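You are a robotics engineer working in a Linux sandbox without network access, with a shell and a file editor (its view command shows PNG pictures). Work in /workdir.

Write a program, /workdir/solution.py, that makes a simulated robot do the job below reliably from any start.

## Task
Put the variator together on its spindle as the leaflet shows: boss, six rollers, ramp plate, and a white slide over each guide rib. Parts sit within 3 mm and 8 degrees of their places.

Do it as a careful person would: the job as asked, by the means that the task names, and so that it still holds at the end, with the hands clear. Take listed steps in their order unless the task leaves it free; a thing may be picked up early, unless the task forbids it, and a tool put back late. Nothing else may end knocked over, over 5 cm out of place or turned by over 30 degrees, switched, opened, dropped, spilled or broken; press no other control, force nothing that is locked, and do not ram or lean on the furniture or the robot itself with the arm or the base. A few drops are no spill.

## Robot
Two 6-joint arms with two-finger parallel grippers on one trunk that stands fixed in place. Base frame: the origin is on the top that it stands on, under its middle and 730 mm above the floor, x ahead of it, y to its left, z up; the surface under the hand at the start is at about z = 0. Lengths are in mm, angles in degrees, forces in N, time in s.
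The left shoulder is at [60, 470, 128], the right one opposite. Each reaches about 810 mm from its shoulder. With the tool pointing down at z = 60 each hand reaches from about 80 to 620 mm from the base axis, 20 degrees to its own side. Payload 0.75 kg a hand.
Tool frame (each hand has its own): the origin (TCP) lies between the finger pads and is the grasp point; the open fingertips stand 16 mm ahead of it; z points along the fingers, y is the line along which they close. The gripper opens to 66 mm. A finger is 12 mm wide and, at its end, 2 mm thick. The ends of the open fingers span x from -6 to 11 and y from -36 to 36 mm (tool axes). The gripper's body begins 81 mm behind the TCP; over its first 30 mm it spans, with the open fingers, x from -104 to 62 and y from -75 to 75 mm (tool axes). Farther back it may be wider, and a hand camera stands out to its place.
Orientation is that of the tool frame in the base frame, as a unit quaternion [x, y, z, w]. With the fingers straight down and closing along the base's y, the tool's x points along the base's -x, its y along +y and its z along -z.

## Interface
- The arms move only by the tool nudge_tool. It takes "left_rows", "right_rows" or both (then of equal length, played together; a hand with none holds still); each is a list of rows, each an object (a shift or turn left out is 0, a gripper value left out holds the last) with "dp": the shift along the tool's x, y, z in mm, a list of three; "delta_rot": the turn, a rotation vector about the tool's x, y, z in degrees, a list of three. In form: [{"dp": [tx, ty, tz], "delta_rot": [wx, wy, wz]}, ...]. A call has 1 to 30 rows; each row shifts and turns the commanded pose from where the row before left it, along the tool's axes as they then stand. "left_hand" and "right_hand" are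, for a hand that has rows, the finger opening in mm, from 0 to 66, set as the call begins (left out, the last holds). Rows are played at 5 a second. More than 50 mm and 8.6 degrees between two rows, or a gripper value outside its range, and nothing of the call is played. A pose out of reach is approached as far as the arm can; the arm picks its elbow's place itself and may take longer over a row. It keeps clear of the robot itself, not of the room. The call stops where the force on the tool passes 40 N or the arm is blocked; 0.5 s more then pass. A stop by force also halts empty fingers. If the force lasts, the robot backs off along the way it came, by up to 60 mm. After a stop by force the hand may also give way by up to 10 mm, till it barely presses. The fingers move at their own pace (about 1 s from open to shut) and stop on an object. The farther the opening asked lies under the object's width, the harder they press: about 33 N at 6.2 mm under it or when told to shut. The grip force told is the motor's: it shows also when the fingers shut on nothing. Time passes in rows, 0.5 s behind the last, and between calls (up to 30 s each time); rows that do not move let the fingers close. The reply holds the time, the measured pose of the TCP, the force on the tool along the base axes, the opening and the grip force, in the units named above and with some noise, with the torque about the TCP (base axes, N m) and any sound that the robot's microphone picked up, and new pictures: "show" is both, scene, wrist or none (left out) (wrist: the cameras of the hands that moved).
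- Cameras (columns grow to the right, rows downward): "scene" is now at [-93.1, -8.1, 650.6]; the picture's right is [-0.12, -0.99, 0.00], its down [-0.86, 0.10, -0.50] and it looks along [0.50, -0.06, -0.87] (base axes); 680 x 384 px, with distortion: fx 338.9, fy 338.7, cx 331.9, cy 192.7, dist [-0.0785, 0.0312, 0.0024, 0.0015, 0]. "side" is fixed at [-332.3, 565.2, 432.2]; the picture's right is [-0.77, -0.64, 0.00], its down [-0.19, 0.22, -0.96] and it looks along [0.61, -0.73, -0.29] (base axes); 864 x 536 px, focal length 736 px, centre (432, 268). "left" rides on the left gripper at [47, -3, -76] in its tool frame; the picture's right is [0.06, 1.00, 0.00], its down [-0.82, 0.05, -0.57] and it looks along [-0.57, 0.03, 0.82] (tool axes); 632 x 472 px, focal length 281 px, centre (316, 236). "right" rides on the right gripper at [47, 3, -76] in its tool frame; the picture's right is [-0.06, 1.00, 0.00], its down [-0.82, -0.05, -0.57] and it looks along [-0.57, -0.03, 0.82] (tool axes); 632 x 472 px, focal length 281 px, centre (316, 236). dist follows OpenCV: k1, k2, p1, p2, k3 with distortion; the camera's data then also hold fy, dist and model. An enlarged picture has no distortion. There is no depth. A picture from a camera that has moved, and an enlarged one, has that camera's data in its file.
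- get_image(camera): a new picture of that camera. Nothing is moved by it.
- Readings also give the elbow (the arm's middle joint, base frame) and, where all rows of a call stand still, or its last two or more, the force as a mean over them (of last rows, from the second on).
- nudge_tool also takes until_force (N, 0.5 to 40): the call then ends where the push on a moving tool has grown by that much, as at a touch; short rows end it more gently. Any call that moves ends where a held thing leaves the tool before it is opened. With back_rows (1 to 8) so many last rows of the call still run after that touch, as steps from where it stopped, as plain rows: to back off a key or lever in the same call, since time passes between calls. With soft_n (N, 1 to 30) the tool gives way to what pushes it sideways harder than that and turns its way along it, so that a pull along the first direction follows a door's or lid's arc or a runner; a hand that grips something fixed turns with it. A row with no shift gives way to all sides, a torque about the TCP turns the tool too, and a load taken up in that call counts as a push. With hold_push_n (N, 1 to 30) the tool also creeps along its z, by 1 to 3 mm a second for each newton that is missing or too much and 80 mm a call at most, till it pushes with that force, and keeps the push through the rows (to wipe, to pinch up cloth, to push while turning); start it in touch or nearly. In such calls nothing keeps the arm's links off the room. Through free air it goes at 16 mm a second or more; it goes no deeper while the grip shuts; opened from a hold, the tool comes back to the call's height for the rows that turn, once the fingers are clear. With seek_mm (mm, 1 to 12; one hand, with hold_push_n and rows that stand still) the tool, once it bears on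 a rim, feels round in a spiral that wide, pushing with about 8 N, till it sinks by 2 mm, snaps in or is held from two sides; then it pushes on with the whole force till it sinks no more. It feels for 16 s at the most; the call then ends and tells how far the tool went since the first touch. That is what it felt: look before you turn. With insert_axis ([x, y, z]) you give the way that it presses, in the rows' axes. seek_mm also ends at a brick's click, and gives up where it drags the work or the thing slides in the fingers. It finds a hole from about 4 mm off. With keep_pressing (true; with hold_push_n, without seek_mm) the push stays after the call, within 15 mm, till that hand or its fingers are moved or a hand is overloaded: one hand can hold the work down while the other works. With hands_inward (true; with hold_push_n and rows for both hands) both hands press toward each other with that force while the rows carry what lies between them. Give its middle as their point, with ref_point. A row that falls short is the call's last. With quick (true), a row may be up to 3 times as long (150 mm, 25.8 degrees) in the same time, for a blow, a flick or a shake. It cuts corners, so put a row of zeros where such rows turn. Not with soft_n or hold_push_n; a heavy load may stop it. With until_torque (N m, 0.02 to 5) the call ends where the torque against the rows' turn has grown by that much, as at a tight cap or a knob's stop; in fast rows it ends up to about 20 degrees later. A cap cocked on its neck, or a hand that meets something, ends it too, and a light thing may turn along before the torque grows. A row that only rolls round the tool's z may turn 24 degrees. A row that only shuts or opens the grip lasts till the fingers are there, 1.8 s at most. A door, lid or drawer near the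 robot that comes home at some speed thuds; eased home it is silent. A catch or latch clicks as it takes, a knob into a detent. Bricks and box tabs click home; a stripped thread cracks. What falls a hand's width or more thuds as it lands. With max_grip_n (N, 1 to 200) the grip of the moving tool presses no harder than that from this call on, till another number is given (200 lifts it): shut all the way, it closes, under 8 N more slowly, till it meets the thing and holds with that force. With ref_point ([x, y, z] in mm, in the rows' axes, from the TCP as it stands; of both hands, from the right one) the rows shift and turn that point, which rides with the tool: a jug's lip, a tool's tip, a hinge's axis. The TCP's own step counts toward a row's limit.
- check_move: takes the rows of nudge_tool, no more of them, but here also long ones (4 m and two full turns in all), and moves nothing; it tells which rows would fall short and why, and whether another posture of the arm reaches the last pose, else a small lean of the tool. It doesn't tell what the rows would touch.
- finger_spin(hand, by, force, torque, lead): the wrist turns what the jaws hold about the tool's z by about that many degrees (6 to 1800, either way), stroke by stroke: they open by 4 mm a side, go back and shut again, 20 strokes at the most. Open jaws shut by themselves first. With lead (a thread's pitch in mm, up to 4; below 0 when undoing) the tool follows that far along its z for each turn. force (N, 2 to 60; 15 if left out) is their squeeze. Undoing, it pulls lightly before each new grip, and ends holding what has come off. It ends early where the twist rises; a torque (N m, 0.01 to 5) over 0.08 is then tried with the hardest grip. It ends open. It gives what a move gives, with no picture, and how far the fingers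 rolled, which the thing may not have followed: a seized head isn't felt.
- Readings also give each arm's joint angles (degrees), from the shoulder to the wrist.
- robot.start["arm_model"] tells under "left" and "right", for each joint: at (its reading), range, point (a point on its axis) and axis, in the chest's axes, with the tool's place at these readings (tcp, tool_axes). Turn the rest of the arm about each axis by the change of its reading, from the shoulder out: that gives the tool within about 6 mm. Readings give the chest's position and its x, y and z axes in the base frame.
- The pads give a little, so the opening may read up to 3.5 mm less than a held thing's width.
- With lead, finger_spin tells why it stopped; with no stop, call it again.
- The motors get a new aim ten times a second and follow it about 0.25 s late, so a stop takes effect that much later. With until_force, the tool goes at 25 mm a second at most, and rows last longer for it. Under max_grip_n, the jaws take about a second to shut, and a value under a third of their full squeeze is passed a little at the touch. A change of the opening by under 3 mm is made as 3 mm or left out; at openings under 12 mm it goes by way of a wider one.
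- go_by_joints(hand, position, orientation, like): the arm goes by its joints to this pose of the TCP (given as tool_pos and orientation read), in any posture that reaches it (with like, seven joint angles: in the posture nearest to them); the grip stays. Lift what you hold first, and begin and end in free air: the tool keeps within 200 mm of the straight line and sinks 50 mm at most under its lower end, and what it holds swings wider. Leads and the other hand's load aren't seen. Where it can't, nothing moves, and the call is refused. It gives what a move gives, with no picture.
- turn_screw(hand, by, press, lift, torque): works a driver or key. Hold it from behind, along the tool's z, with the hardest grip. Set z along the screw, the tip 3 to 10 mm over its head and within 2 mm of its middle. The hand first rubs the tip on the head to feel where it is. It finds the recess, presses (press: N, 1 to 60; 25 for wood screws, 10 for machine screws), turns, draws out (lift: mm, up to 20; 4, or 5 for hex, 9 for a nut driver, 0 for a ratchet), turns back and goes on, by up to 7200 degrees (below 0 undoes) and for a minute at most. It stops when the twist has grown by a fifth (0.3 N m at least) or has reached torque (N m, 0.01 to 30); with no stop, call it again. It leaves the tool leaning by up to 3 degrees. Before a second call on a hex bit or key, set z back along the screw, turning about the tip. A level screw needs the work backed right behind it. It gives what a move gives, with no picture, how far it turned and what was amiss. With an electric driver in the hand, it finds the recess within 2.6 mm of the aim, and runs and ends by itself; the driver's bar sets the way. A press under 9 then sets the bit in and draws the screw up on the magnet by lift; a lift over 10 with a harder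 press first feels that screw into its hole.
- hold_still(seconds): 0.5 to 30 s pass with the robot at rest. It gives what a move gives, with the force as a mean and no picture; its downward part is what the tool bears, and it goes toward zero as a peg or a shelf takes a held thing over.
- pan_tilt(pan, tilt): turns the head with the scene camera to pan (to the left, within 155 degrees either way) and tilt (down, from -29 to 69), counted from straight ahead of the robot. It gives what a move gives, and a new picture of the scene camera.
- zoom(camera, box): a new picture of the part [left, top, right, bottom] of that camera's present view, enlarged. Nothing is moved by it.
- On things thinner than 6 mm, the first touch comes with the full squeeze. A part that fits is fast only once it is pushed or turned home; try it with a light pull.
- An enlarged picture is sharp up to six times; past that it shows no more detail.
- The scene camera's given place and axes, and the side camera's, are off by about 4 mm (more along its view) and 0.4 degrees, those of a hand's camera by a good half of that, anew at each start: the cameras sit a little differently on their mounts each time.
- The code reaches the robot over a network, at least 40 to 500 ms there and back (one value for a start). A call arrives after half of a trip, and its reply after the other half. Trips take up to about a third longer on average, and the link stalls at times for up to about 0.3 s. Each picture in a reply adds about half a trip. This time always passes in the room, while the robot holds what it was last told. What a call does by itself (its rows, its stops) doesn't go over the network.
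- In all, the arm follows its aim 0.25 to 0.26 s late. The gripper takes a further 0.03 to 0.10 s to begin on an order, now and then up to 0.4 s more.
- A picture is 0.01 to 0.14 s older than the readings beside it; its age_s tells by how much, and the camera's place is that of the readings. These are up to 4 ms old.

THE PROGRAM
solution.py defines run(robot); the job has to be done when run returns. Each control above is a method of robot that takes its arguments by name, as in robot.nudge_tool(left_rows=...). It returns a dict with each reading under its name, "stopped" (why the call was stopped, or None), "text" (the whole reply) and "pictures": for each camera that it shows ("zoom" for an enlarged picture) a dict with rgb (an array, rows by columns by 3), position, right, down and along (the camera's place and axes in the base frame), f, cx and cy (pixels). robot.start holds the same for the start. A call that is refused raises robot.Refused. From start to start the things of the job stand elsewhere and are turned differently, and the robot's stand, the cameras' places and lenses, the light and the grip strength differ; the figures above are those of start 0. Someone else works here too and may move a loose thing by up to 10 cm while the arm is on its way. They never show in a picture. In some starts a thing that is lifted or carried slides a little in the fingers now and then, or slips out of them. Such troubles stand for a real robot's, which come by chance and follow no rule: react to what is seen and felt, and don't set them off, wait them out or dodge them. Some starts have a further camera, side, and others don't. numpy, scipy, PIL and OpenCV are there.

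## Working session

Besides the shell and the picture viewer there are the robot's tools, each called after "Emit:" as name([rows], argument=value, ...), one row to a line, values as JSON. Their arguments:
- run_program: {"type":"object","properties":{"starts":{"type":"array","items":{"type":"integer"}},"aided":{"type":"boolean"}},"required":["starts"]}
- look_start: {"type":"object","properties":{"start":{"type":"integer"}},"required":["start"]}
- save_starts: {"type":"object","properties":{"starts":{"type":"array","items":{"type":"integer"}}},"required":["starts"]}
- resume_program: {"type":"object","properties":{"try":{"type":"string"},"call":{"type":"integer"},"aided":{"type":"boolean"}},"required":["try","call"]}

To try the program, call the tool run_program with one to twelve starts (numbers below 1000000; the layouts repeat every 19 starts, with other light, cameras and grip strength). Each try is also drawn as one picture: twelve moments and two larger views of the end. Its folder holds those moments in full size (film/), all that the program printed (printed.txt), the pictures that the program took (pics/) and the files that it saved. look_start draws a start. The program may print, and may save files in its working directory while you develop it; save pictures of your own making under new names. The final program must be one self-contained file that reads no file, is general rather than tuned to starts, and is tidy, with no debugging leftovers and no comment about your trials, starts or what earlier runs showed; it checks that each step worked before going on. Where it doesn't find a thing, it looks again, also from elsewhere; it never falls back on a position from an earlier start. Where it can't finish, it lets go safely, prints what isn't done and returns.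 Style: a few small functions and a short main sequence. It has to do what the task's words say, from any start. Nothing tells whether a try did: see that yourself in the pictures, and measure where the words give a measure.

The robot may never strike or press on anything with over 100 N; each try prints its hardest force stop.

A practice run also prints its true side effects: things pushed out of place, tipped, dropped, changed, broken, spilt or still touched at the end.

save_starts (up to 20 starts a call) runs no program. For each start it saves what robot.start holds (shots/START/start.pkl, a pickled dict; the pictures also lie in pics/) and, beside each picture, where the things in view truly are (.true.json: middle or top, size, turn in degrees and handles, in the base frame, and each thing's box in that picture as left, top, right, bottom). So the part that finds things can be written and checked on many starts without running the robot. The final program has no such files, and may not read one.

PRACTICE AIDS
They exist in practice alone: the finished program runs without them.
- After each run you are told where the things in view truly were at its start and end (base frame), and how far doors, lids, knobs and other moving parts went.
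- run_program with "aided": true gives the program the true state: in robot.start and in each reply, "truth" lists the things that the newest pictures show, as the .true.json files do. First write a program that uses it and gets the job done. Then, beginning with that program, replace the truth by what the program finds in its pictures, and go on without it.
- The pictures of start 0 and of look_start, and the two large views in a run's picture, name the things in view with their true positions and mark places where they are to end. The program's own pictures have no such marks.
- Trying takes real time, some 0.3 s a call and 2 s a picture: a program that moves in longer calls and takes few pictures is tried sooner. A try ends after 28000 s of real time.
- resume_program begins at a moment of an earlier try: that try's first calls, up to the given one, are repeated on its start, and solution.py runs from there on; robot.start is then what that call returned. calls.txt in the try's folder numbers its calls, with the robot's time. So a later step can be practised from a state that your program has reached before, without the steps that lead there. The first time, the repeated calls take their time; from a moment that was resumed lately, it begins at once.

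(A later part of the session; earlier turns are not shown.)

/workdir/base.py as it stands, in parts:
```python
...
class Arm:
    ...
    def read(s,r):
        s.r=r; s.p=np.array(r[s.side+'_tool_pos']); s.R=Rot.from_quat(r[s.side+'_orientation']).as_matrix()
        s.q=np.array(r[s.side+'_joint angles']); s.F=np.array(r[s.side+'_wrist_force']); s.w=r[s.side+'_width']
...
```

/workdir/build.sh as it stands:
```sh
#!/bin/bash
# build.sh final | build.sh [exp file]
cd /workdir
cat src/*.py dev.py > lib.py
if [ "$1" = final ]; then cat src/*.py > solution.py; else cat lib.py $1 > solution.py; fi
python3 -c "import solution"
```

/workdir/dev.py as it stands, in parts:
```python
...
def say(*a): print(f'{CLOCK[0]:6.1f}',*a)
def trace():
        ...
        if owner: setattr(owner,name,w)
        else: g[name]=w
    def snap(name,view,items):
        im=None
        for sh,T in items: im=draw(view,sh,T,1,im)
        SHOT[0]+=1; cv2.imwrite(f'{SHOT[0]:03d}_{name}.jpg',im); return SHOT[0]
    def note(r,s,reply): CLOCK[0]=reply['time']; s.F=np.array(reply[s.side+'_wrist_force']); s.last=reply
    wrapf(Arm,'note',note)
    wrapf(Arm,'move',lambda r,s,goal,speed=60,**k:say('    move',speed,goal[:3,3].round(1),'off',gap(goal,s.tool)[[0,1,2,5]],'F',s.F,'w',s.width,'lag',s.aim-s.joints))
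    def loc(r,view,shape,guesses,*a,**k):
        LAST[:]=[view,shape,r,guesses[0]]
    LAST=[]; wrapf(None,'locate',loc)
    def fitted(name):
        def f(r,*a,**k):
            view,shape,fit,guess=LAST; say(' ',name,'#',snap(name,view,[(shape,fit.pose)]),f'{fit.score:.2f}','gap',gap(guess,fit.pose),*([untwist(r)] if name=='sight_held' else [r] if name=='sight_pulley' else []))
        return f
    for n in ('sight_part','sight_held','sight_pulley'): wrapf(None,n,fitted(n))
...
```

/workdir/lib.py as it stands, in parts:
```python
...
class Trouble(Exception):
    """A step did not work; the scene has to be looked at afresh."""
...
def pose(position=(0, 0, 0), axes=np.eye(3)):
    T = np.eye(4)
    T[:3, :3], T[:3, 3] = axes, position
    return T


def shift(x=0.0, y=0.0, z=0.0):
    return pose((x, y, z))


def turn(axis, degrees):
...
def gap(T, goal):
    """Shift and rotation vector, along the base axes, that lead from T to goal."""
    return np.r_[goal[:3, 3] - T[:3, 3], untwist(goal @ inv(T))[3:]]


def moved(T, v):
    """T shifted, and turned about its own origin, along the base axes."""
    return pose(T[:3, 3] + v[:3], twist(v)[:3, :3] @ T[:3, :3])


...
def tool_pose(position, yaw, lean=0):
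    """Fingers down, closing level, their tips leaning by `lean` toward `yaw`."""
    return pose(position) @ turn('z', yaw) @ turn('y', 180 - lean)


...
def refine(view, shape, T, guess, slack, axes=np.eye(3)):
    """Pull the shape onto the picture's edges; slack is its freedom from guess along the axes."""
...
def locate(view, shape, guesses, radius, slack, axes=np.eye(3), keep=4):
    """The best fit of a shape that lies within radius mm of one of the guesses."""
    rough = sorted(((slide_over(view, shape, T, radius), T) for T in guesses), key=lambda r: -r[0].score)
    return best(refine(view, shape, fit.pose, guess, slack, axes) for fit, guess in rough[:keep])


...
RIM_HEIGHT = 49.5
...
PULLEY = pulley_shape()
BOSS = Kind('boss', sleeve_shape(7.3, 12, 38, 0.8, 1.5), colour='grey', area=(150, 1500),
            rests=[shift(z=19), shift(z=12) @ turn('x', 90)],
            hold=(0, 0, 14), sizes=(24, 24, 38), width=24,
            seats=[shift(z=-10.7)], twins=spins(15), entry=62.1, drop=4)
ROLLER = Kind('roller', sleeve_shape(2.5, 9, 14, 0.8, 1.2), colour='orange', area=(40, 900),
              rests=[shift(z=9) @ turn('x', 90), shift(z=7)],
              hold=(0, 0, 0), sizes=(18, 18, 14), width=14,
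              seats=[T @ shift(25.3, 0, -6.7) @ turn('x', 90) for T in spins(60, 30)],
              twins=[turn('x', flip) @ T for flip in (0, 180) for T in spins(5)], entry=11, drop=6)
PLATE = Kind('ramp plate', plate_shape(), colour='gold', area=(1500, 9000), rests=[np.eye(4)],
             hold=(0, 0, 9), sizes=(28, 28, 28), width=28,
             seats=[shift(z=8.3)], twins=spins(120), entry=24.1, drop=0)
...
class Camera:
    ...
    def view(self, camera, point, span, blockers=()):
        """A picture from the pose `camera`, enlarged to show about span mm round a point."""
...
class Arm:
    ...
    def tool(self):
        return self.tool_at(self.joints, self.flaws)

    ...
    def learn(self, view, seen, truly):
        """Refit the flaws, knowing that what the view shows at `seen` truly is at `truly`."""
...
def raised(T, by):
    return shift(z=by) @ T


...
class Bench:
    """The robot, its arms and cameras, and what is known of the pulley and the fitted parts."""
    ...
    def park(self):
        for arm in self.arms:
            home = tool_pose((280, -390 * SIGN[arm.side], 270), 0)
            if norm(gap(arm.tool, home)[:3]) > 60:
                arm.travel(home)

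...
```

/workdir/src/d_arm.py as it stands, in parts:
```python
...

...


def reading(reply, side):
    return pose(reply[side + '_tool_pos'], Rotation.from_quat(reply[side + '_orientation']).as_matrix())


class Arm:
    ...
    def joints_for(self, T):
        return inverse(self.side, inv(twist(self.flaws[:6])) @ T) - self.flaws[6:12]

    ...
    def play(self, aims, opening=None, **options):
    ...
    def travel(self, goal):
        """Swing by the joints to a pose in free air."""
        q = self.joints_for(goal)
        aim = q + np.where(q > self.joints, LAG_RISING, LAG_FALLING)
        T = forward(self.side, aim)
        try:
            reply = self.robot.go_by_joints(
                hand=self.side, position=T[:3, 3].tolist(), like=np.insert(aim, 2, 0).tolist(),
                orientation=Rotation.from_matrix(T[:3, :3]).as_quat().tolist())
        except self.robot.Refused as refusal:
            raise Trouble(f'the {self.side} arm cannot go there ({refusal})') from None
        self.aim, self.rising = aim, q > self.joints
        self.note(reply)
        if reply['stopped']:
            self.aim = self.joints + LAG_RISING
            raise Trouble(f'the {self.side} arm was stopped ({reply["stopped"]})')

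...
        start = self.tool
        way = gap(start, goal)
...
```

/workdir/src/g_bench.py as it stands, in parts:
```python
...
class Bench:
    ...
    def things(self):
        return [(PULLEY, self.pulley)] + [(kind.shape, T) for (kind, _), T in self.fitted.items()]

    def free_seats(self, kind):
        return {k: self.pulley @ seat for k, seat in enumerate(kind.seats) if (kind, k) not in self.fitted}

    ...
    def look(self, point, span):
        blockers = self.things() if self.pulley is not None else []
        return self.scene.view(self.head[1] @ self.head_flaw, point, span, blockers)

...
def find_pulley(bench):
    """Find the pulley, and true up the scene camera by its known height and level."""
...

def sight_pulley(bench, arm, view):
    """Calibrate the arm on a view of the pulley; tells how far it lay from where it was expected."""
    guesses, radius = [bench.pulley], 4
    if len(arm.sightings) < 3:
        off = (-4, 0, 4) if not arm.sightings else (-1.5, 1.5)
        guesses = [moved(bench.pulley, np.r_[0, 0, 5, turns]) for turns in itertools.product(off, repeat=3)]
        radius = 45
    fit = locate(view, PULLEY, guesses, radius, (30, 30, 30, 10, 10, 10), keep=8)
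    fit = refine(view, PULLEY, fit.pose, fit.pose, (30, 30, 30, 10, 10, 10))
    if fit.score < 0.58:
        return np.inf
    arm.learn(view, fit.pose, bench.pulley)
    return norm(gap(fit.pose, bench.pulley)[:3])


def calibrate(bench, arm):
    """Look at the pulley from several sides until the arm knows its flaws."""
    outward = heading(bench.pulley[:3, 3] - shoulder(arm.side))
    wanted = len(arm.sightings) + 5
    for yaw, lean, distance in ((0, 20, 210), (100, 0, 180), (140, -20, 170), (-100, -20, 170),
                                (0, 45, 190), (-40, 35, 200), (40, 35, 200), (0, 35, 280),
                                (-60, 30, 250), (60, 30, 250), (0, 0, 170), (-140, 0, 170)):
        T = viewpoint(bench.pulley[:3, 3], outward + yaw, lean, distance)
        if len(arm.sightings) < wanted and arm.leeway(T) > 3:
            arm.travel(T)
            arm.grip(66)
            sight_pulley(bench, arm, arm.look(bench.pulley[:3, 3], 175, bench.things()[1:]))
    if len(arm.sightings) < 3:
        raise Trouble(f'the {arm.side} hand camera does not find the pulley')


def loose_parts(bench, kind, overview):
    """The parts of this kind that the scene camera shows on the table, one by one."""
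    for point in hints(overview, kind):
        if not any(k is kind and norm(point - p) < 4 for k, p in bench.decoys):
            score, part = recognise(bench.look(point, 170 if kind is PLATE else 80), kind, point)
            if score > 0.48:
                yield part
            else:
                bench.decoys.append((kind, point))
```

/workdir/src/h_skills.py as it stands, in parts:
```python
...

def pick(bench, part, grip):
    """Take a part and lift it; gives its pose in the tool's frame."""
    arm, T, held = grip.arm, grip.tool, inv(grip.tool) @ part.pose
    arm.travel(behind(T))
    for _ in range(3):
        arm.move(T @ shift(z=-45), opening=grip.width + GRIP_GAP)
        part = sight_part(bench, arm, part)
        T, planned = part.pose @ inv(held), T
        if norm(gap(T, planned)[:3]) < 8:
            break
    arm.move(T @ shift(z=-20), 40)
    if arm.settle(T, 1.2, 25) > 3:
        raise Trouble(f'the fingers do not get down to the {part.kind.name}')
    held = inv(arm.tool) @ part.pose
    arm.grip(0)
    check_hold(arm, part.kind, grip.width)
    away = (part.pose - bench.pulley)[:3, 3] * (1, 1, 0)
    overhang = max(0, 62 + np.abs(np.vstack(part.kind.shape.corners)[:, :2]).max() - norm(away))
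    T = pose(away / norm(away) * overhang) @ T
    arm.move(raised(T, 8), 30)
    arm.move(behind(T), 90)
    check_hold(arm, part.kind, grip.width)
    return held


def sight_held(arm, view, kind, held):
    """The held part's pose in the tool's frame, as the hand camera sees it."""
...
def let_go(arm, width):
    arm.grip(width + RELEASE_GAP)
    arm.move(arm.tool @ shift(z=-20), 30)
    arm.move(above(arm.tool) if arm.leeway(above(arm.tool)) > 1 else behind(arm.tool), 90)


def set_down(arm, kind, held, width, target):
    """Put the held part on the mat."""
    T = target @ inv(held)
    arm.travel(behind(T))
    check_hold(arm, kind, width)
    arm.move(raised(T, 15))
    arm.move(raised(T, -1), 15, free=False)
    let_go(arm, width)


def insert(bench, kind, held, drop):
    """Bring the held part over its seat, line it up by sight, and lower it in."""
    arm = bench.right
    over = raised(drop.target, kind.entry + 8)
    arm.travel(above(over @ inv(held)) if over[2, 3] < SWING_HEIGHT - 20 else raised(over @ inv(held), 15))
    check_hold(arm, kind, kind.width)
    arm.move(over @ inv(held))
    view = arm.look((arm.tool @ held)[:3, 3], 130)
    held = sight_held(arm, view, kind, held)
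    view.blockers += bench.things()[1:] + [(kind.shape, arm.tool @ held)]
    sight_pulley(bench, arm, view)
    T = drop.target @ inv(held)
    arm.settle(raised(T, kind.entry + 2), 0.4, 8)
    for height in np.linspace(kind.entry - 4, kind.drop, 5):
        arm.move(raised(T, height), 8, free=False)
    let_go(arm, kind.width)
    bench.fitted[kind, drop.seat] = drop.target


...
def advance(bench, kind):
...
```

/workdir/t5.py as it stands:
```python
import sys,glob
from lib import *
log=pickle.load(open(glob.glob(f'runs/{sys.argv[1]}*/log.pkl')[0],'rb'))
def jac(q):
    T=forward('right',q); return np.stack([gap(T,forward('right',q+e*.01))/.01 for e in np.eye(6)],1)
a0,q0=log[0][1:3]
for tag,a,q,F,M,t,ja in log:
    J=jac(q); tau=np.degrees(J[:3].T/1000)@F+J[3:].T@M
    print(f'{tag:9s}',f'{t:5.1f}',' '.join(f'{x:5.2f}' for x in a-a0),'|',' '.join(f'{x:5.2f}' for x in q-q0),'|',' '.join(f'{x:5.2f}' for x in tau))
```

```bash
cd /workdir && python3 t5.py 017
```

```text
zero        9.2  0.00  0.00  0.00  0.00  0.00  0.00 |  0.00  0.00  0.00  0.00  0.00  0.00 |  0.22 -0.73 -0.58  0.00 -0.01 -0.01
zero       11.0  0.00  0.00  0.00  0.00  0.00  0.00 |  0.03 -0.01  0.14 -0.00 -0.12  0.03 | -0.00 -1.26 -0.62 -0.07  0.21 -0.00
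zero       12.8  0.00  0.00  0.00  0.00  0.00  0.00 |  0.03 -0.02  0.25 -0.00 -0.23  0.03 |  0.36 -0.14 -0.20  0.11 -0.02  0.03
q5 0.1     13.9  0.00  0.00  0.00  0.00  0.10  0.00 | -0.02  0.27  0.12  0.06 -0.03  0.22 |  0.04 -0.04  0.80  0.02  0.54 -0.02
q5 0.1     15.1  0.00  0.00  0.00  0.00  0.20  0.00 | -0.03  0.30  0.08  0.06 -0.01  0.22 |  0.25  0.43  1.29  0.10  0.75 -0.00
q5 0.1     16.3  0.00  0.00  0.00  0.00  0.30  0.00 | -0.02  0.28  0.15  0.06 -0.07  0.22 | -0.35 -0.80 -0.76 -0.12 -0.23  0.01
q5 0.1     17.4  0.00  0.00  0.00  0.00  0.40  0.00 | -0.01  0.38  0.02  0.01  0.12  0.24 | -0.34 -0.09  0.05 -0.17  0.09 -0.04
q5 0.1     18.6  0.00  0.00  0.00  0.00  0.50  0.00 |  0.03  0.33  0.15 -0.03  0.20  0.34 | -0.09 -0.35  0.52 -0.03  0.49  0.00
q5 0.1     19.7  0.00  0.00  0.00  0.00  0.60  0.00 |  0.01  0.37  0.09  0.02  0.31  0.31 |  0.00  0.27  0.39  0.05  0.09  0.03
q5 0.1     20.9  0.00  0.00  0.00  0.00  0.70  0.00 | -0.00  0.37  0.06 -0.02  0.75  0.31 |  0.34 -0.18  0.87  0.16  0.69  0.01
q5 0.1     22.1  0.00  0.00  0.00  0.00  0.80  0.00 | -0.00  0.37  0.06 -0.02  0.75  0.31 | -0.11  0.24  0.91 -0.06  0.51 -0.01
q5 0.1     23.2  0.00  0.00  0.00  0.00  0.90  0.00 | -0.01  0.38  0.04 -0.02  0.76  0.30 |  0.49 -0.28  0.49  0.21  0.45  0.01
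q5 0.1     24.4  0.00  0.00  0.00  0.00  1.00  0.00 |  0.00  0.50 -0.04 -0.00  1.23  0.41 |  0.34  0.65  2.15  0.13  1.33  0.01
q5 0.1     25.6  0.00  0.00  0.00  0.00  1.10  0.00 | -0.05  0.52 -0.06 -0.00  1.24  0.21 |  0.43  0.19  1.15  0.16  0.82  0.02
q5 0.1     26.8  0.00  0.00  0.00  0.00  1.20  0.00 | -0.05  0.54 -0.11 -0.00  1.26  0.20 | -0.32  0.52  1.28 -0.15  0.76 -0.01
q5 -0.1    27.9  0.00  0.00  0.00  0.00  1.10  0.00 | -0.05  0.54 -0.13 -0.00  1.29  0.20 | -0.11  0.36  0.99 -0.06  0.60 -0.02
q5 -0.1    29.1  0.00  0.00  0.00  0.00  1.00  0.00 | -0.05  0.54 -0.13 -0.00  1.29  0.20 | -0.18 -0.15  0.90 -0.05  0.82  0.02
q5 -0.1    30.3  0.00  0.00  0.00  0.00  0.90  0.00 | -0.06  0.55 -0.14 -0.00  1.28  0.19 |  0.16  0.02  0.66  0.12  0.51  0.01
q5 -0.1    31.5  0.00  0.00  0.00  0.00  0.80  0.00 | -0.07  0.58 -0.19 -0.00  1.30  0.19 | -0.34  0.12  0.83 -0.15  0.60  0.00
q5 -0.1    32.6  0.00  0.00  0.00  0.00  0.70  0.00 | -0.12  0.63 -0.23  0.09  0.98  0.18 |  0.31 -0.35 -0.05  0.11  0.22  0.01
q5 -0.1    33.8  0.00  0.00  0.00  0.00  0.60  0.00 | -0.12  0.63 -0.22  0.09  0.97  0.18 |  0.31 -0.22  0.08  0.11  0.25 -0.01
q5 -0.1    35.0  0.00  0.00  0.00  0.00  0.50  0.00 | -0.12  0.66 -0.27  0.09  0.99  0.17 |  0.12  0.53  1.43  0.00  0.94  0.00
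q5 -0.1    36.1  0.00  0.00  0.00  0.00  0.40  0.00 | -0.12  0.69 -0.33  0.09  1.02  0.17 | -0.17  0.47  1.66 -0.07  1.15  0.01
q5 -0.1    37.3  0.00  0.00  0.00  0.00  0.30  0.00 | -0.12  0.61 -0.15  0.03  0.56  0.19 |  0.08 -0.68 -0.12  0.03  0.33  0.01
q5 -0.1    38.5  0.00  0.00  0.00  0.00  0.20  0.00 | -0.13  0.63 -0.16  0.03  0.55  0.18 | -0.02 -0.71 -0.43 -0.05  0.08 -0.03
q5 -0.1    39.6  0.00  0.00  0.00  0.00  0.10  0.00 | -0.13  0.66 -0.20  0.03  0.57  0.18 | -0.05  0.71  1.73 -0.06  1.11  0.03
q5 -0.1    40.8  0.00  0.00  0.00  0.00  0.00  0.00 | -0.09  0.73 -0.36  0.02  0.40  0.21 | -0.10 -0.21  0.12 -0.03  0.32  0.03
q5 0.5     42.0  0.00  0.00  0.00  0.00  0.50  0.00 | -0.07  0.69 -0.26 -0.03  0.24  0.24 |  0.42 -0.99 -1.38  0.20 -0.58  0.05
q5 0.5     43.2  0.00  0.00  0.00  0.00  1.00  0.00 | -0.11  0.71 -0.23 -0.02  0.70  0.20 | -0.45  0.00  0.03 -0.17 -0.08  0.03
q5 0.5     44.3  0.00  0.00  0.00  0.00  1.50  0.00 | -0.15  0.63 -0.13  0.05  1.29  0.15 |  0.33  0.15  0.42  0.14  0.15  0.02
q5 0.5     45.5  0.00  0.00  0.00  0.00  2.00  0.00 | -0.13  0.70 -0.22  0.06  1.82  0.11 |  0.08 -0.11  0.24  0.03  0.16  0.02
q5 0.5     46.7  0.00  0.00  0.00  0.00  2.50  0.00 | -0.12  0.68 -0.16  0.02  2.21  0.24 | -0.00 -0.28 -0.22  0.02 -0.13 -0.00
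q5 -0.5    47.9  0.00  0.00  0.00  0.00  2.00  0.00 | -0.12  0.66 -0.14  0.02  2.20  0.23 | -0.56  0.44  1.63 -0.19  1.00  0.04
q5 -0.5    49.0  0.00  0.00  0.00  0.00  1.50  0.00 | -0.15  0.71 -0.23  0.01  1.73  0.10 | -0.42 -0.60 -0.26 -0.22  0.17 -0.01
q5 -0.5    50.2  0.00  0.00  0.00  0.00  1.00  0.00 | -0.17  0.72 -0.23  0.05  1.56  0.13 |  0.41  0.12  0.92  0.16  0.76  0.02
q5 -0.5    51.3  0.00  0.00  0.00  0.00  0.50  0.00 | -0.16  0.72 -0.21  0.09  0.87  0.13 | -0.18 -0.23 -0.41 -0.13 -0.13  0.03
q5 -0.5    52.5  0.00  0.00  0.00  0.00  0.00  0.00 | -0.15  0.75 -0.26  0.03  0.79  0.16 |  0.19  0.87  1.74  0.07  1.02  0.00
q4 0.1     53.7  0.00  0.00  0.00  0.10  0.00  0.00 | -0.13  0.71 -0.20 -0.02  0.68  0.19 |  0.11  0.13  1.28  0.08  1.01  0.04
q4 0.1     54.8  0.00  0.00  0.00  0.20  0.00  0.00 | -0.12  0.80 -0.36 -0.02  0.74  0.19 |  0.09  0.07  0.87  0.03  0.71 -0.01
q4 0.1     56.0  0.00  0.00  0.00  0.30  0.00  0.00 | -0.16  0.79 -0.33  0.39  0.50  0.18 | -0.00 -0.04  0.22 -0.02  0.30 -0.03
q4 0.1     57.2  0.00  0.00  0.00  0.40  0.00  0.00 | -0.17  0.73 -0.21  0.44  0.29  0.16 |  0.36 -0.32 -0.36  0.10 -0.01 -0.03
q4 0.1     58.3  0.00  0.00  0.00  0.50  0.00  0.00 | -0.18  0.74 -0.23  0.44  0.29  0.25 | -0.17 -0.23 -0.04 -0.10  0.16 -0.02
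q4 0.1     59.5  0.00  0.00  0.00  0.60  0.00  0.00 | -0.17  0.76 -0.24  0.44  0.29  0.26 |  0.41  0.31  0.37  0.14  0.22 -0.01
q4 0.1     60.7  0.00  0.00  0.00  0.70  0.00  0.00 | -0.19  0.74 -0.22  0.85  0.08  0.32 |  0.19  0.03 -0.62  0.02 -0.40  0.00
q4 0.1     61.8  0.00  0.00  0.00  0.80  0.00  0.00 | -0.19  0.74 -0.21  0.85  0.06  0.32 |  0.16 -0.48 -0.69  0.00 -0.23 -0.02
q4 0.1     63.0  0.00  0.00  0.00  0.90  0.00  0.00 | -0.26  0.76 -0.22  1.01  0.10  0.22 |  0.23 -0.31 -0.66  0.07 -0.38  0.01
q4 0.1     64.2  0.00  0.00  0.00  1.00  0.00  0.00 | -0.26  0.77 -0.21  1.01  0.08  0.22 |  0.24 -0.32 -0.50  0.05 -0.21  0.02
q4 0.1     65.3  0.00  0.00  0.00  1.10  0.00  0.00 | -0.26  0.88 -0.30  0.96  0.21  0.23 |  0.17 -0.21 -0.79  0.02 -0.45 -0.02
q4 0.1     66.5  0.00  0.00  0.00  1.20  0.00  0.00 | -0.25  0.87 -0.26  0.96  0.19  0.24 | -0.04 -0.49 -0.85 -0.09 -0.35 -0.01
q4 -0.1    67.7  0.00  0.00  0.00  1.10  0.00  0.00 | -0.24  0.86 -0.23  0.96  0.16  0.25 | -0.20 -0.40 -1.03 -0.11 -0.54 -0.01
q4 -0.1    68.8  0.00  0.00  0.00  1.00  0.00  0.00 | -0.20  0.78  0.09  0.96 -0.07  0.28 |  0.12 -0.60 -1.61  0.04 -0.92 -0.01
q4 -0.1    70.0  0.00  0.00  0.00  0.90  0.00  0.00 | -0.20  0.75  0.15  0.96 -0.10  0.28 |  0.05 -0.77 -1.63  0.00 -0.87 -0.01
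q4 -0.1    71.2  0.00  0.00  0.00  0.80  0.00  0.00 | -0.21  0.74  0.19  0.96 -0.13  0.28 | -0.01  0.07 -0.41 -0.03 -0.29  0.03
q4 -0.1    72.3  0.00  0.00  0.00  0.70  0.00  0.00 | -0.21  0.74  0.19  0.96 -0.13  0.28 | -0.26 -0.30 -0.93 -0.12 -0.57  0.01
q4 -0.1    73.5  0.00  0.00  0.00  0.60  0.00  0.00 | -0.20  0.71  0.23  0.96 -0.15  0.13 | -0.20  0.17 -0.38 -0.11 -0.35  0.01
q4 -0.1    74.7  0.00  0.00  0.00  0.50  0.00  0.00 | -0.20  0.71  0.23  0.96 -0.15  0.13 |  0.04 -0.68 -0.91  0.04 -0.35  0.04
q4 -0.1    75.8  0.00  0.00  0.00  0.40  0.00  0.00 | -0.23  0.79  0.04  0.71  0.22  0.15 | -0.12  1.04  1.85  0.01  0.87  0.01
q4 -0.1    77.0  0.00  0.00  0.00  0.30  0.00  0.00 | -0.23  0.82 -0.02  0.71  0.26  0.15 | -0.12  0.87  1.07  0.02  0.34 -0.00
q4 -0.1    78.2  0.00  0.00  0.00  0.20  0.00  0.00 | -0.22  0.83 -0.06  0.71  0.29  0.16 |  0.19  0.27  0.85  0.15  0.47  0.05
q4 -0.1    79.3  0.00  0.00  0.00  0.10  0.00  0.00 | -0.22  0.76  0.05  0.34  0.05  0.23 |  0.32 -0.47 -0.73  0.23 -0.26  0.02
q4 -0.1    80.5  0.00  0.00  0.00  0.00  0.00  0.00 | -0.21  0.75  0.09  0.34  0.03  0.14 |  0.16 -0.30 -0.42  0.12 -0.15  0.02
q4 0.5     81.7  0.00  0.00  0.00  0.50  0.00  0.00 | -0.19  0.76  0.12  0.33 -0.28  0.26 | -0.08 -0.52 -1.73 -0.05 -1.06 -0.04
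q4 0.5     82.9  0.00  0.00  0.00  1.00  0.00  0.00 | -0.24  0.69  0.27  1.06 -0.22  0.23 | -0.15 -0.26 -1.35 -0.15 -0.84 -0.04
q4 0.5     84.0  0.00  0.00  0.00  1.50  0.00  0.00 | -0.24  0.81  0.05  1.48 -0.08  0.15 | -0.10 -0.12 -0.94 -0.05 -0.64  0.03
q4 0.5     85.2  0.00  0.00  0.00  2.00  0.00  0.00 | -0.19  0.81  0.07  1.75  0.15  0.25 |  0.08  0.26  0.90 -0.04  0.51  0.02
q4 0.5     86.3  0.00  0.00  0.00  2.50  0.00  0.00 | -0.23  0.71  0.18  2.48  0.02  0.18 | -0.01  0.60  1.23 -0.09  0.70 -0.03
q4 -0.5    87.5  0.00  0.00  0.00  2.00  0.00  0.00 | -0.22  0.75  0.12  2.22  0.05  0.18 | -0.20  0.20  1.06 -0.04  0.85  0.02
q4 -0.5    88.7  0.00  0.00  0.00  1.50  0.00  0.00 | -0.21  0.76  0.09  1.90 -0.03  0.20 |  0.03  0.28 -0.00  0.09 -0.10  0.00
q4 -0.5    89.8  0.00  0.00  0.00  1.00  0.00  0.00 | -0.20  0.80  0.00  1.54  0.08  0.28 | -0.43 -0.16  0.03 -0.07  0.19  0.04
q4 -0.5    91.0  0.00  0.00  0.00  0.50  0.00  0.00 | -0.20  0.75  0.06  0.65  0.14  0.34 |  0.03  0.58  0.99  0.05  0.41  0.02
q4 -0.5    92.2  0.00  0.00  0.00 -0.00  0.00  0.00 | -0.20  0.75  0.06  0.44 -0.01  0.23 | -0.40 -0.35 -0.36 -0.07 -0.02  0.04
q3 0.1     93.3  0.00  0.00  0.10 -0.00  0.00  0.00 | -0.20  0.75  0.06  0.44 -0.01  0.23 | -0.23 -0.07 -0.23 -0.00 -0.05  0.03
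q3 0.1     94.5  0.00  0.00  0.20 -0.00  0.00  0.00 | -0.20  0.80 -0.00  0.44  0.01  0.23 | -0.28  0.30 -0.36 -0.05 -0.34 -0.01
q3 0.1     95.7  0.00  0.00  0.30 -0.00  0.00  0.00 | -0.14  0.74  0.12  0.02 -0.09  0.52 | -0.29 -0.37 -0.54 -0.09 -0.29 -0.02
q3 0.1     96.8  0.00  0.00  0.40 -0.00  0.00  0.00 | -0.13  0.73  0.15  0.02 -0.12  0.53 | -0.29 -0.76 -1.24 -0.06 -0.57  0.03
q3 0.1     98.0  0.00  0.00  0.50 -0.00  0.00  0.00 | -0.17  0.72  0.49  0.03 -0.18  0.49 |  0.14 -0.86 -1.56  0.04 -0.77 -0.01
q3 0.1     99.2  0.00  0.00  0.60 -0.00  0.00  0.00 | -0.17  0.70  0.55  0.03 -0.22  0.49 |  0.13 -0.15 -0.62  0.07 -0.50  0.01
q3 0.1    100.3  0.00  0.00  0.70 -0.00  0.00  0.00 | -0.16  0.67  0.61  0.03 -0.25  0.50 | -0.39 -0.32 -0.51 -0.20 -0.33  0.01
q3 0.1    101.5  0.00  0.00  0.80 -0.00  0.00  0.00 | -0.16  0.65  0.67  0.03 -0.29  0.50 | -0.19 -0.81 -1.35 -0.07 -0.66 -0.02
q3 0.1    102.7  0.00  0.00  0.90 -0.00  0.00  0.00 | -0.12  0.70  0.63  0.05  0.21  0.53 | -0.13  0.40  0.82 -0.08  0.37 -0.02
q3 0.1    103.8  0.00  0.00  1.00 -0.00  0.00  0.00 | -0.12  0.70  0.64  0.05  0.19  0.53 |  0.10 -0.02  0.26  0.06  0.23 -0.00
q3 0.1    105.0  0.00  0.00  1.10 -0.00  0.00  0.00 | -0.11  0.70  0.67  0.05  0.17  0.54 | -0.09 -0.19  0.09 -0.06  0.16 -0.01
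q3 0.1    106.2  0.00  0.00  1.20 -0.00  0.00  0.00 | -0.15  0.74  0.76  0.10  0.14  0.50 | -0.10 -1.18 -1.59 -0.11 -0.59 -0.03
q3 -0.1   107.3  0.00  0.00  1.10 -0.00  0.00  0.00 | -0.14  0.73  0.79  0.10  0.12  0.51 |  0.00  0.43  0.27 -0.02 -0.03  0.01
q3 -0.1   108.5  0.00  0.00  1.00 -0.00  0.00  0.00 | -0.14  0.73  0.79  0.10  0.12  0.51 | -0.17 -0.17 -0.15 -0.03 -0.09  0.02
q3 -0.1   109.7  0.00  0.00  0.90 -0.00  0.00  0.00 | -0.12  0.77  0.73  0.05  0.29  0.54 |  0.25  0.32  1.34  0.11  0.84  0.01
q3 -0.1   110.9  0.00  0.00  0.80 -0.00  0.00  0.00 | -0.10  0.77  0.72 -0.00  0.20  0.57 | -0.25 -0.30 -0.21 -0.12  0.08  0.01
q3 -0.1   112.1  0.00  0.00  0.70 -0.00  0.00  0.00 | -0.10  0.80  0.66 -0.00  0.23  0.57 |  0.28  0.53  1.37  0.08  0.78  0.01
q3 -0.1   113.2  0.00  0.00  0.60 -0.00  0.00  0.00 | -0.14  0.80  0.58  0.05  0.41  0.52 | -0.06  0.87  1.77 -0.03  0.89 -0.02
q3 -0.1   114.4  0.00  0.00  0.50 -0.00  0.00  0.00 | -0.11  0.77  0.60 -0.00  0.33  0.55 |  0.28  0.51  1.54  0.08  0.90 -0.02
q3 -0.1   115.6  0.00  0.00  0.40 -0.00  0.00  0.00 | -0.14  0.84  0.39  0.09  0.15  0.51 |  0.30 -0.23 -0.86  0.09 -0.46  0.00
q3 -0.1   116.7  0.00  0.00  0.30 -0.00  0.00  0.00 | -0.12  0.76  0.50  0.04  0.02  0.54 |  0.23 -0.14 -0.04  0.11  0.08  0.02
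q3 -0.1   117.9  0.00  0.00  0.20 -0.00  0.00  0.00 | -0.12  0.79  0.44  0.04  0.05  0.54 |  0.11  0.79  1.28 -0.02  0.64 -0.03
q3 -0.1   119.1  0.00  0.00  0.10 -0.00  0.00  0.00 | -0.13  0.81  0.37  0.04  0.11  0.53 |  0.07  0.32  0.93  0.02  0.57  0.03
q3 -0.1   120.2  0.00  0.00  0.00 -0.00  0.00  0.00 | -0.11  0.79  0.28  0.04  0.21  0.55 |  0.16  0.54  1.35  0.04  0.70  0.00
q3 0.5    121.4  0.00  0.00  0.50 -0.00  0.00  0.00 | -0.12  0.79  0.59  0.04 -0.10  0.54 |  0.29  0.23  0.26  0.16  0.01  0.01
q3 0.5    122.6  0.00  0.00  1.00 -0.00  0.00  0.00 | -0.13  0.81  0.83  0.05 -0.10  0.53 |  0.48 -0.13 -1.24  0.18 -0.85 -0.02
q3 0.5    123.7  0.00  0.00  1.50 -0.00  0.00  0.00 | -0.15  0.79  1.07  0.05 -0.07  0.51 | -0.19 -0.39 -0.80 -0.05 -0.56  0.01
q3 0.5    124.9  0.00  0.00  2.00 -0.00  0.00  0.00 | -0.14  0.71  1.87  0.02 -0.11  0.52 |  0.36 -0.84 -1.67  0.13 -0.85 -0.03
q3 0.5    126.1  0.00  0.00  2.50 -0.00  0.00  0.00 | -0.15  0.68  2.25  0.08 -0.12  0.50 |  0.23 -0.87 -1.47  0.10 -0.71  0.01
q3 -0.5   127.2  0.00  0.00  2.00 -0.00  0.00  0.00 | -0.13  0.69  2.26  0.03 -0.23  0.53 |  0.07 -0.39 -0.79  0.00 -0.36  0.03
q3 -0.5   128.4  0.00  0.00  1.50 -0.00  0.00  0.00 | -0.13  0.79  1.60  0.03  0.33  0.53 |  0.07  0.04  0.59 -0.01  0.51 -0.02
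q3 -0.5   129.6  0.00  0.00  1.00 -0.00  0.00  0.00 | -0.12  0.76  1.32  0.01  0.12  0.55 | -0.14  1.03  1.89 -0.10  0.96 -0.02
q3 -0.5   130.7  0.00  0.00  0.50 -0.00  0.00  0.00 | -0.16  0.80  0.63  0.10  0.20  0.49 |  0.08  0.66  1.59 -0.01  0.87 -0.01
q3 -0.5   131.9  0.00  0.00  0.00 -0.00  0.00  0.00 | -0.19  0.82  0.31  0.15  0.35  0.45 |  0.08  0.82  1.69 -0.00  1.03 -0.01
q2 1.5 fast 133.1  0.00 -1.50  0.00 -0.00  0.00  0.00 | -0.15  0.12  0.42  0.12 -0.08  0.50 | -0.28  0.22 -0.95 -0.18 -0.78  0.00
zero      135.4  0.00 -1.50  0.00 -0.00  0.00  0.00 | -0.12  0.07  0.36  0.06 -0.07  0.53 |  0.17  0.54 -0.70  0.04 -0.75  0.00
zero      137.8  0.00 -1.50  0.00 -0.00  0.00  0.00 | -0.14 -0.05  0.44  0.11 -0.18  0.51 | -0.05  0.50 -0.85 -0.07 -0.84  0.03
q2 1.5 fast 139.0  0.00  0.00  0.00 -0.00  0.00  0.00 | -0.12  0.21  0.38  0.06 -0.23  0.54 | -0.43 -0.11  0.90 -0.16  0.90  0.03
zero      141.3  0.00  0.00  0.00 -0.00  0.00  0.00 | -0.12  0.27  0.29  0.06 -0.21  0.53 |  0.27  0.33  1.20  0.12  0.89 -0.03
zero      143.7  0.00  0.00  0.00 -0.00  0.00  0.00 | -0.12  0.30  0.26  0.06 -0.20  0.53 | -0.02 -0.20  0.64 -0.01  0.71  0.00
q2 1.5 fast 144.9  0.00 -1.50  0.00 -0.00  0.00  0.00 | -0.19  0.32 -0.18  0.12  0.32  0.45 |  0.16  0.59 -0.50  0.04 -0.63 -0.04
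zero      147.2  0.00 -1.50  0.00 -0.00  0.00  0.00 | -0.15  0.28 -0.24  0.06  0.32  0.51 |  0.43  0.42 -0.52  0.12 -0.58 -0.03
zero      149.6  0.00 -1.50  0.00 -0.00  0.00  0.00 | -0.16  0.13 -0.11  0.11  0.19  0.49 |  0.13  0.68 -0.21  0.05 -0.42 -0.03
q2 1.5 fast 150.8  0.00  0.00  0.00 -0.00  0.00  0.00 | -0.24  0.50 -0.31  0.22  0.22  0.39 | -0.30 -0.30  0.27 -0.12  0.34  0.02
zero      153.1  0.00  0.00  0.00 -0.00  0.00  0.00 | -0.25  0.50 -0.26  0.22  0.17  0.38 |  0.43  0.24  0.95  0.18  0.65 -0.00
zero      155.5  0.00  0.00  0.00 -0.00  0.00  0.00 | -0.25  0.51 -0.24  0.22  0.13  0.38 | -0.31 -0.00  0.61 -0.13  0.50  0.01
q2 1.5 fast 156.7  0.00 -1.50  0.00 -0.00  0.00  0.00 | -0.22  0.45 -0.19  0.12  0.20  0.43 | -0.24  0.99 -0.25 -0.11 -0.68  0.00
zero      159.1  0.00 -1.50  0.00 -0.00  0.00  0.00 | -0.21  0.29 -0.10  0.16  0.10  0.43 |  0.22  0.55 -0.95  0.06 -0.98  0.00
zero      161.4  0.00 -1.50  0.00 -0.00  0.00  0.00 | -0.21  0.28 -0.16  0.16  0.19  0.43 |  0.08  0.87 -0.51  0.01 -0.77 -0.02
q2 1.5 fast 162.6  0.00  0.00  0.00 -0.00  0.00  0.00 | -0.28  0.24 -0.11  0.27  0.11  0.34 | -0.01 -0.48  0.70 -0.02  0.84 -0.02
zero      164.9  0.00  0.00  0.00 -0.00  0.00  0.00 | -0.27  0.26 -0.12  0.27  0.11  0.35 |  0.35  0.20  0.78  0.12  0.55 -0.01
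zero      167.3  0.00  0.00  0.00 -0.00  0.00  0.00 | -0.25  0.39 -0.26  0.22  0.27  0.38 |  0.20 -0.41 -0.47  0.07 -0.08  0.01
q2 1.5 slow 173.3  0.00 -1.50  0.00 -0.00  0.00  0.00 | -0.20  0.09 -0.09  0.16  0.05  0.43 |  0.18 -0.54 -2.30  0.03 -1.50 -0.01
zero      175.6  0.00 -1.50  0.00 -0.00  0.00  0.00 | -0.21  0.04 -0.04  0.16  0.05  0.43 | -0.17 -0.34 -1.86 -0.13 -1.25 -0.03
q2 1.5 slow 181.6  0.00  0.00  0.00 -0.00  0.00  0.00 | -0.26  0.30 -0.10  0.22  0.21  0.37 | -0.06 -0.72  0.27 -0.02  0.69  0.01
zero      184.0  0.00  0.00  0.00 -0.00  0.00  0.00 | -0.26  0.31 -0.07  0.22  0.16  0.37 | -0.15 -0.02  0.67 -0.03  0.65  0.00
q2 1.5 slow 189.9  0.00 -1.50  0.00 -0.00  0.00  0.00 | -0.26  0.26 -0.10  0.22  0.24  0.37 | -0.08  0.54 -1.05 -0.08 -1.00  0.01
zero      192.3  0.00 -1.50  0.00 -0.00  0.00  0.00 | -0.26  0.14  0.03  0.27  0.08  0.36 |  0.19 -0.13 -1.64  0.03 -1.20 -0.01
q2 1.5 slow 198.3  0.00  0.00  0.00 -0.00  0.00  0.00 | -0.26  0.31  0.19  0.27  0.00  0.36 | -0.07 -0.07  0.77 -0.02  0.67  0.05
zero      200.7  0.00  0.00  0.00 -0.00  0.00  0.00 | -0.26  0.34  0.16  0.27  0.01  0.35 | -0.08 -0.06  0.73 -0.03  0.65  0.00
q2 1.5 slow 206.6  0.00 -1.50  0.00 -0.00  0.00  0.00 | -0.23  0.43 -0.14  0.01  0.22  0.28 |  0.57  0.49 -1.07  0.20 -1.05  0.00
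zero      209.0  0.00 -1.50  0.00 -0.00  0.00  0.00 | -0.18  0.32 -0.11 -0.04  0.21  0.34 |  0.34  0.54 -0.99  0.09 -1.02 -0.03
q2 1.5 slow 215.0  0.00  0.00  0.00 -0.00  0.00  0.00 | -0.18  0.31  0.15  0.01  0.05  0.23 |  0.15  0.05  0.74  0.03  0.58  0.00
zero      217.4  0.00  0.00  0.00 -0.00  0.00  0.00 | -0.18  0.35  0.13  0.01  0.04  0.22 | -0.36  0.02  0.93 -0.16  0.78  0.02
```

```bash
cd /workdir
python3 - <<'E'
p='src/d_arm.py'; s=open(p).read()
i=s.index('    def steer(self')
s=s[:i]+'''    def move(self, goal, speed=60, opening=None):
        """Go straight to a pose at about speed mm/s, taking up the slack of joints that turn back."""
        start = self.tool
        way = gap(start, goal)
        n = int(min(max(5 * norm(way[:3]) / speed, norm(way[3:]) / 4), 23)) + 1
        path = np.array([self.joints_for(moved(start, way * k / n)) for k in range(n + 1)])
        change, far = path[-1] - path[0], abs(path[-1] - path[0]) > 0.4
        usual = np.where(change > 0, LAG_RISING, LAG_FALLING)
        lag = np.where(far & ((change > 0) != self.rising), usual, self.aim - self.joints)
        lag = lag.clip(LAG_FALLING - 0.7, LAG_RISING + 0.7)
        slack = np.linspace(self.aim, path[0] + lag, int(min(3 * abs(self.joints + lag - self.aim).max(), 5)) + 1)
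        self.play(np.vstack([slack[1:], path[1:] + lag, path[-1] + lag]), opening)
        self.rising = np.where(far, change > 0, self.rising)
'''
s=s.replace("        self.lags = np.array([[-0.15, -2.1, -0.7, -0.3, -0.3, -0.3], [0.15, -0.25, -0.2, 0.15, 0.2, 0.35]])\n","")
s=s.replace("self.lags[1], self.lags[0]","LAG_RISING, LAG_FALLING").replace("self.lags[1]","LAG_RISING")
s=s.replace("def reading(","LAG_RISING = np.array([0.05, -0.3, -0.2, 0.15, 0.15, 0.25])\nLAG_FALLING = np.array([-0.05, -2.0, -0.7, -0.25, -0.25, -0.25])\n\n\ndef reading(")
open(p,'w').write(s)
p='dev.py'; s=open(p).read()
import re
s=re.sub(r"    wrapf\(Arm,'creep'.*\n","",s)
s=s.replace("speed=60,free=True,**k:say('    move',speed,goal[:3,3].round(1),'off',gap(goal,s.tool),'F',s.F,'w',s.width)","speed=60,**k:say('    move',speed,goal[:3,3].round(1),'off',gap(goal,s.tool)[[0,1,2,5]],'F',s.F,'w',s.width,'lag',s.aim-s.joints)")
open(p,'w').write(s)
E
cat > exp.py <<'E'
def run(robot):
    b=Bench(robot); b.park(); arm=b.right; rng=np.random.default_rng(0); out=[]
    for k in range(14):
        T=tool_pose((335+rng.normal()*30,-70+rng.normal()*30,115),rng.uniform(-60,170),rng.choice([0,15,-15]))
        arm.travel(raised(T,70)); arm.move(raised(T,24)); row=[gap(raised(T,24),arm.tool)]
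        T=pose(rng.normal(size=3)*[1,1,0])@T
        for z in (16,10,5,0,-5): arm.move(raised(T,z),8); row.append(gap(raised(T,z),arm.tool))
        out.append(row)
    out=np.array(out); out[:,:,:3]=out[:,:,:3]@turn('z',55)[:3,:3]
    print(out.mean(0)); print(out.std(0)); print(out[:,3,:3])
E
./build.sh exp.py
```

```text
(no output)
```

Emit:
run_program(starts=[29])

```text
start 29: the program ran to its end; ended at 182 s after 100 calls; force stops 0; side effects: none; picture: runs/018_start29/film.png
truly, at the start (base frame, mm): variator boss middle [180.0, -128.0, 19.0], turned -97.0 degrees; ramp plate middle [441.0, -357.0, 7.0], turned 107.0 degrees; roller weight middle [322.0, 31.0, 9.0], turned -162.0 degrees; roller weight middle [482.0, -162.0, 9.0], turned -14.0 degrees; roller weight middle [480.0, 15.0, 9.0], turned 100.0 degrees; roller weight middle [240.0, 8.0, 9.0], turned -124.0 degrees; roller weight middle [181.0, 51.0, 9.0], turned 45.0 degrees; roller weight middle [487.0, -71.0, 9.0], turned -17.0 degrees; plate slide middle [205.0, -89.0, 8.0], turned -119.0 degrees; plate slide middle [439.0, -37.0, 8.0], turned -3.0 degrees; plate slide middle [407.0, -26.0, 8.0], turned 90.0 degrees; new float middle [272.0, 135.0, 11.0], turned -90.0 degrees; cracked float middle [427.0, 230.0, 11.0], turned -90.0 degrees; roller holder middle [292.0, -245.0, 5.0], turned -90.0 degrees; leaflet middle [621.0, -190.0, 133.0], turned -90.0 degrees; leaflet middle [621.0, 260.0, 133.0], turned -90.0 degrees
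truly, at the end (base frame, mm): variator boss middle [180.0, -128.0, 19.0], turned -97.0 degrees; ramp plate middle [441.0, -357.0, 7.0], turned 107.0 degrees; roller weight middle [322.0, 31.0, 9.0], turned -162.0 degrees; roller weight middle [482.0, -162.0, 9.0], turned -14.0 degrees; roller weight middle [480.0, 15.0, 9.0], turned 100.0 degrees; roller weight middle [240.0, 8.0, 9.0], turned -124.0 degrees; roller weight middle [181.0, 51.0, 9.0], turned 45.0 degrees; roller weight middle [487.0, -71.0, 9.0], turned -17.0 degrees; plate slide middle [205.0, -89.0, 8.0], turned -119.0 degrees; plate slide middle [439.0, -37.0, 8.0], turned -3.0 degrees; plate slide middle [407.0, -26.0, 8.0], turned 90.0 degrees; roller holder middle [292.0, -245.0, 5.0], turned -90.0 degrees; float bowl middle [282.0, 430.0, 22.0], turned -90.0 degrees; new float middle [272.0, 135.0, 11.0], turned -90.0 degrees; jet baffle middle [267.0, 360.0, 5.0], turned -90.0 degrees; bowl nut middle [327.0, 365.0, 7.0], turned -90.0 degrees
[[ 0.41  0.01  0.04  0.   -0.07  0.07]
 [ 0.3  -0.02 -0.61 -0.01  0.01 -0.05]
 [-0.12  0.14 -0.17  0.01  0.09 -0.04]
 [-0.09 -0.1   0.43  0.06 -0.03 -0.05]
 [-0.25 -0.23  0.48  0.    0.04 -0.04]
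 [-0.17 -0.04 -0.17 -0.04  0.07  0.07]]
[[0.88 0.79 2.57 0.3  0.19 0.33]
 [0.45 0.5  1.28 0.21 0.19 0.15]
 [0.57 0.61 1.4  0.12 0.15 0.16]
 [0.53 0.72 2.07 0.2  0.14 0.28]
 [0.92 0.59 1.36 0.3  0.2  0.17]
 [0.63 0.71 1.32 0.19 0.16 0.19]]
[[ 1.04 -0.08  2.9 ]
 [-0.17 -0.5   0.7 ]
 [-0.05  0.36 -1.8 ]
 [ 0.03  0.14  2.6 ]
 [-0.4   0.68 -0.4 ]
 [ 0.34 -0.16 -0.8 ]
 [-0.62 -0.33 -1.7 ]
 [-0.83 -1.37 -0.8 ]
 [ 0.03  0.5   1.4 ]
 [-0.44 -1.66 -2.1 ]
 [ 0.83  0.63  5.4 ]
 [-0.25 -0.67  0.9 ]
 [-0.83  0.81  1.1 ]
 [ 0.03  0.2  -1.4 ]]
```

```bash
cd /workdir && python3 - <<'E'
p='src/g_bench.py'; s=open(p).read()
i=s.index('def sight_pulley'); j=s.index('def calibrate')
s=s[:i]+'''def sight_pulley(bench, arm, view):
    """Calibrate the arm on a view of the pulley; tells how far it lay from where it was expected."""
    slack = (30, 30, 30, 10, 10, 10)
    for turns, radius in (((0,), 6), ((-1.5, 1.5), 25), ((-4, 0, 4), 45))[len(arm.sightings) < 3:]:
        guesses = [moved(bench.pulley, np.r_[0, 0, 0, v]) for v in itertools.product(turns, repeat=3)]
        fit = locate(view, PULLEY, guesses, radius, slack, keep=8)
        fit = refine(view, PULLEY, fit.pose, fit.pose, slack)
        if fit.score > 0.58:
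            arm.learn(view, fit.pose, bench.pulley)
            return norm(gap(fit.pose, bench.pulley)[:3])
    return np.inf


'''+s[j:]
s=s.replace("            if score > 0.48:\n","            if score > 0.48 and norm((part.pose - bench.pulley)[:2, 3]) > 58:\n")
open(p,'w').write(s)
p='src/h_skills.py'; s=open(p).read()
s=s.replace('''    arm.move(T @ shift(z=-20), 40)
    if arm.settle(T, 1.2, 25) > 3:
        raise Trouble(f'the fingers do not get down to the {part.kind.name}')
''','''    arm.move(T @ shift(z=-18), 40)
    if not lower(arm, T, 1.2):
        raise Trouble(f'the fingers do not get down to the {part.kind.name}')
''')
s=s.replace('''def pick(''','''def lower(arm, T, tolerance, tries=4):
    """Go down to a pose in slow steps; tells whether the tool gets there."""
    for _ in range(tries):
        height = arm.tool[2, 3] - T[2, 3]
        arm.move(moved(T, np.r_[0.25 * gap(T, arm.tool)[:3] * (height > 10), 0, 0, 0]), 10)
        if arm.tool[2, 3] - T[2, 3] < tolerance:
            return True
    return False


def pick(''')
s=s.replace("    arm.move(raised(T, -1), 15, free=False)\n","    lower(arm, T, 0.7, 3)\n")
i=s.index("    view = arm.look((arm.tool @ held)"); j=s.index("    let_go(arm, kind.width)\n    bench")
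s=s[:i]+'''    view = arm.look((arm.tool @ held)[:3, 3], 130, bench.things())
    held = sight_held(arm, view, kind, held)
    view.blockers[1] = kind.shape, arm.tool @ held
    sight_pulley(bench, arm, view)
    T = drop.target @ inv(held)
    arm.move(raised(T, kind.entry + 4), 8)
    arm.move(raised(T, kind.entry - 3), 8)
    if not lower(arm, raised(T, kind.drop), 1.5):
        raise Trouble(f'the {kind.name} does not go in')
'''+s[j:]
s=s.replace("kind.entry + 8)","kind.entry + 11)")
open(p,'w').write(s)
E
cat > exp.py <<'E'
def run(robot):
    trace()
    bench=Bench(robot); find_pulley(bench); calibrate(bench,bench.right)
    for kind in (BOSS,ROLLER,PLATE):
        for k in range(12):
            if bench.free_seats(kind): advance(bench,kind)
    bench.park(); bench.look(bench.pulley[:3,3],150)
E
./build.sh exp.py
```

```text
(no output)
```

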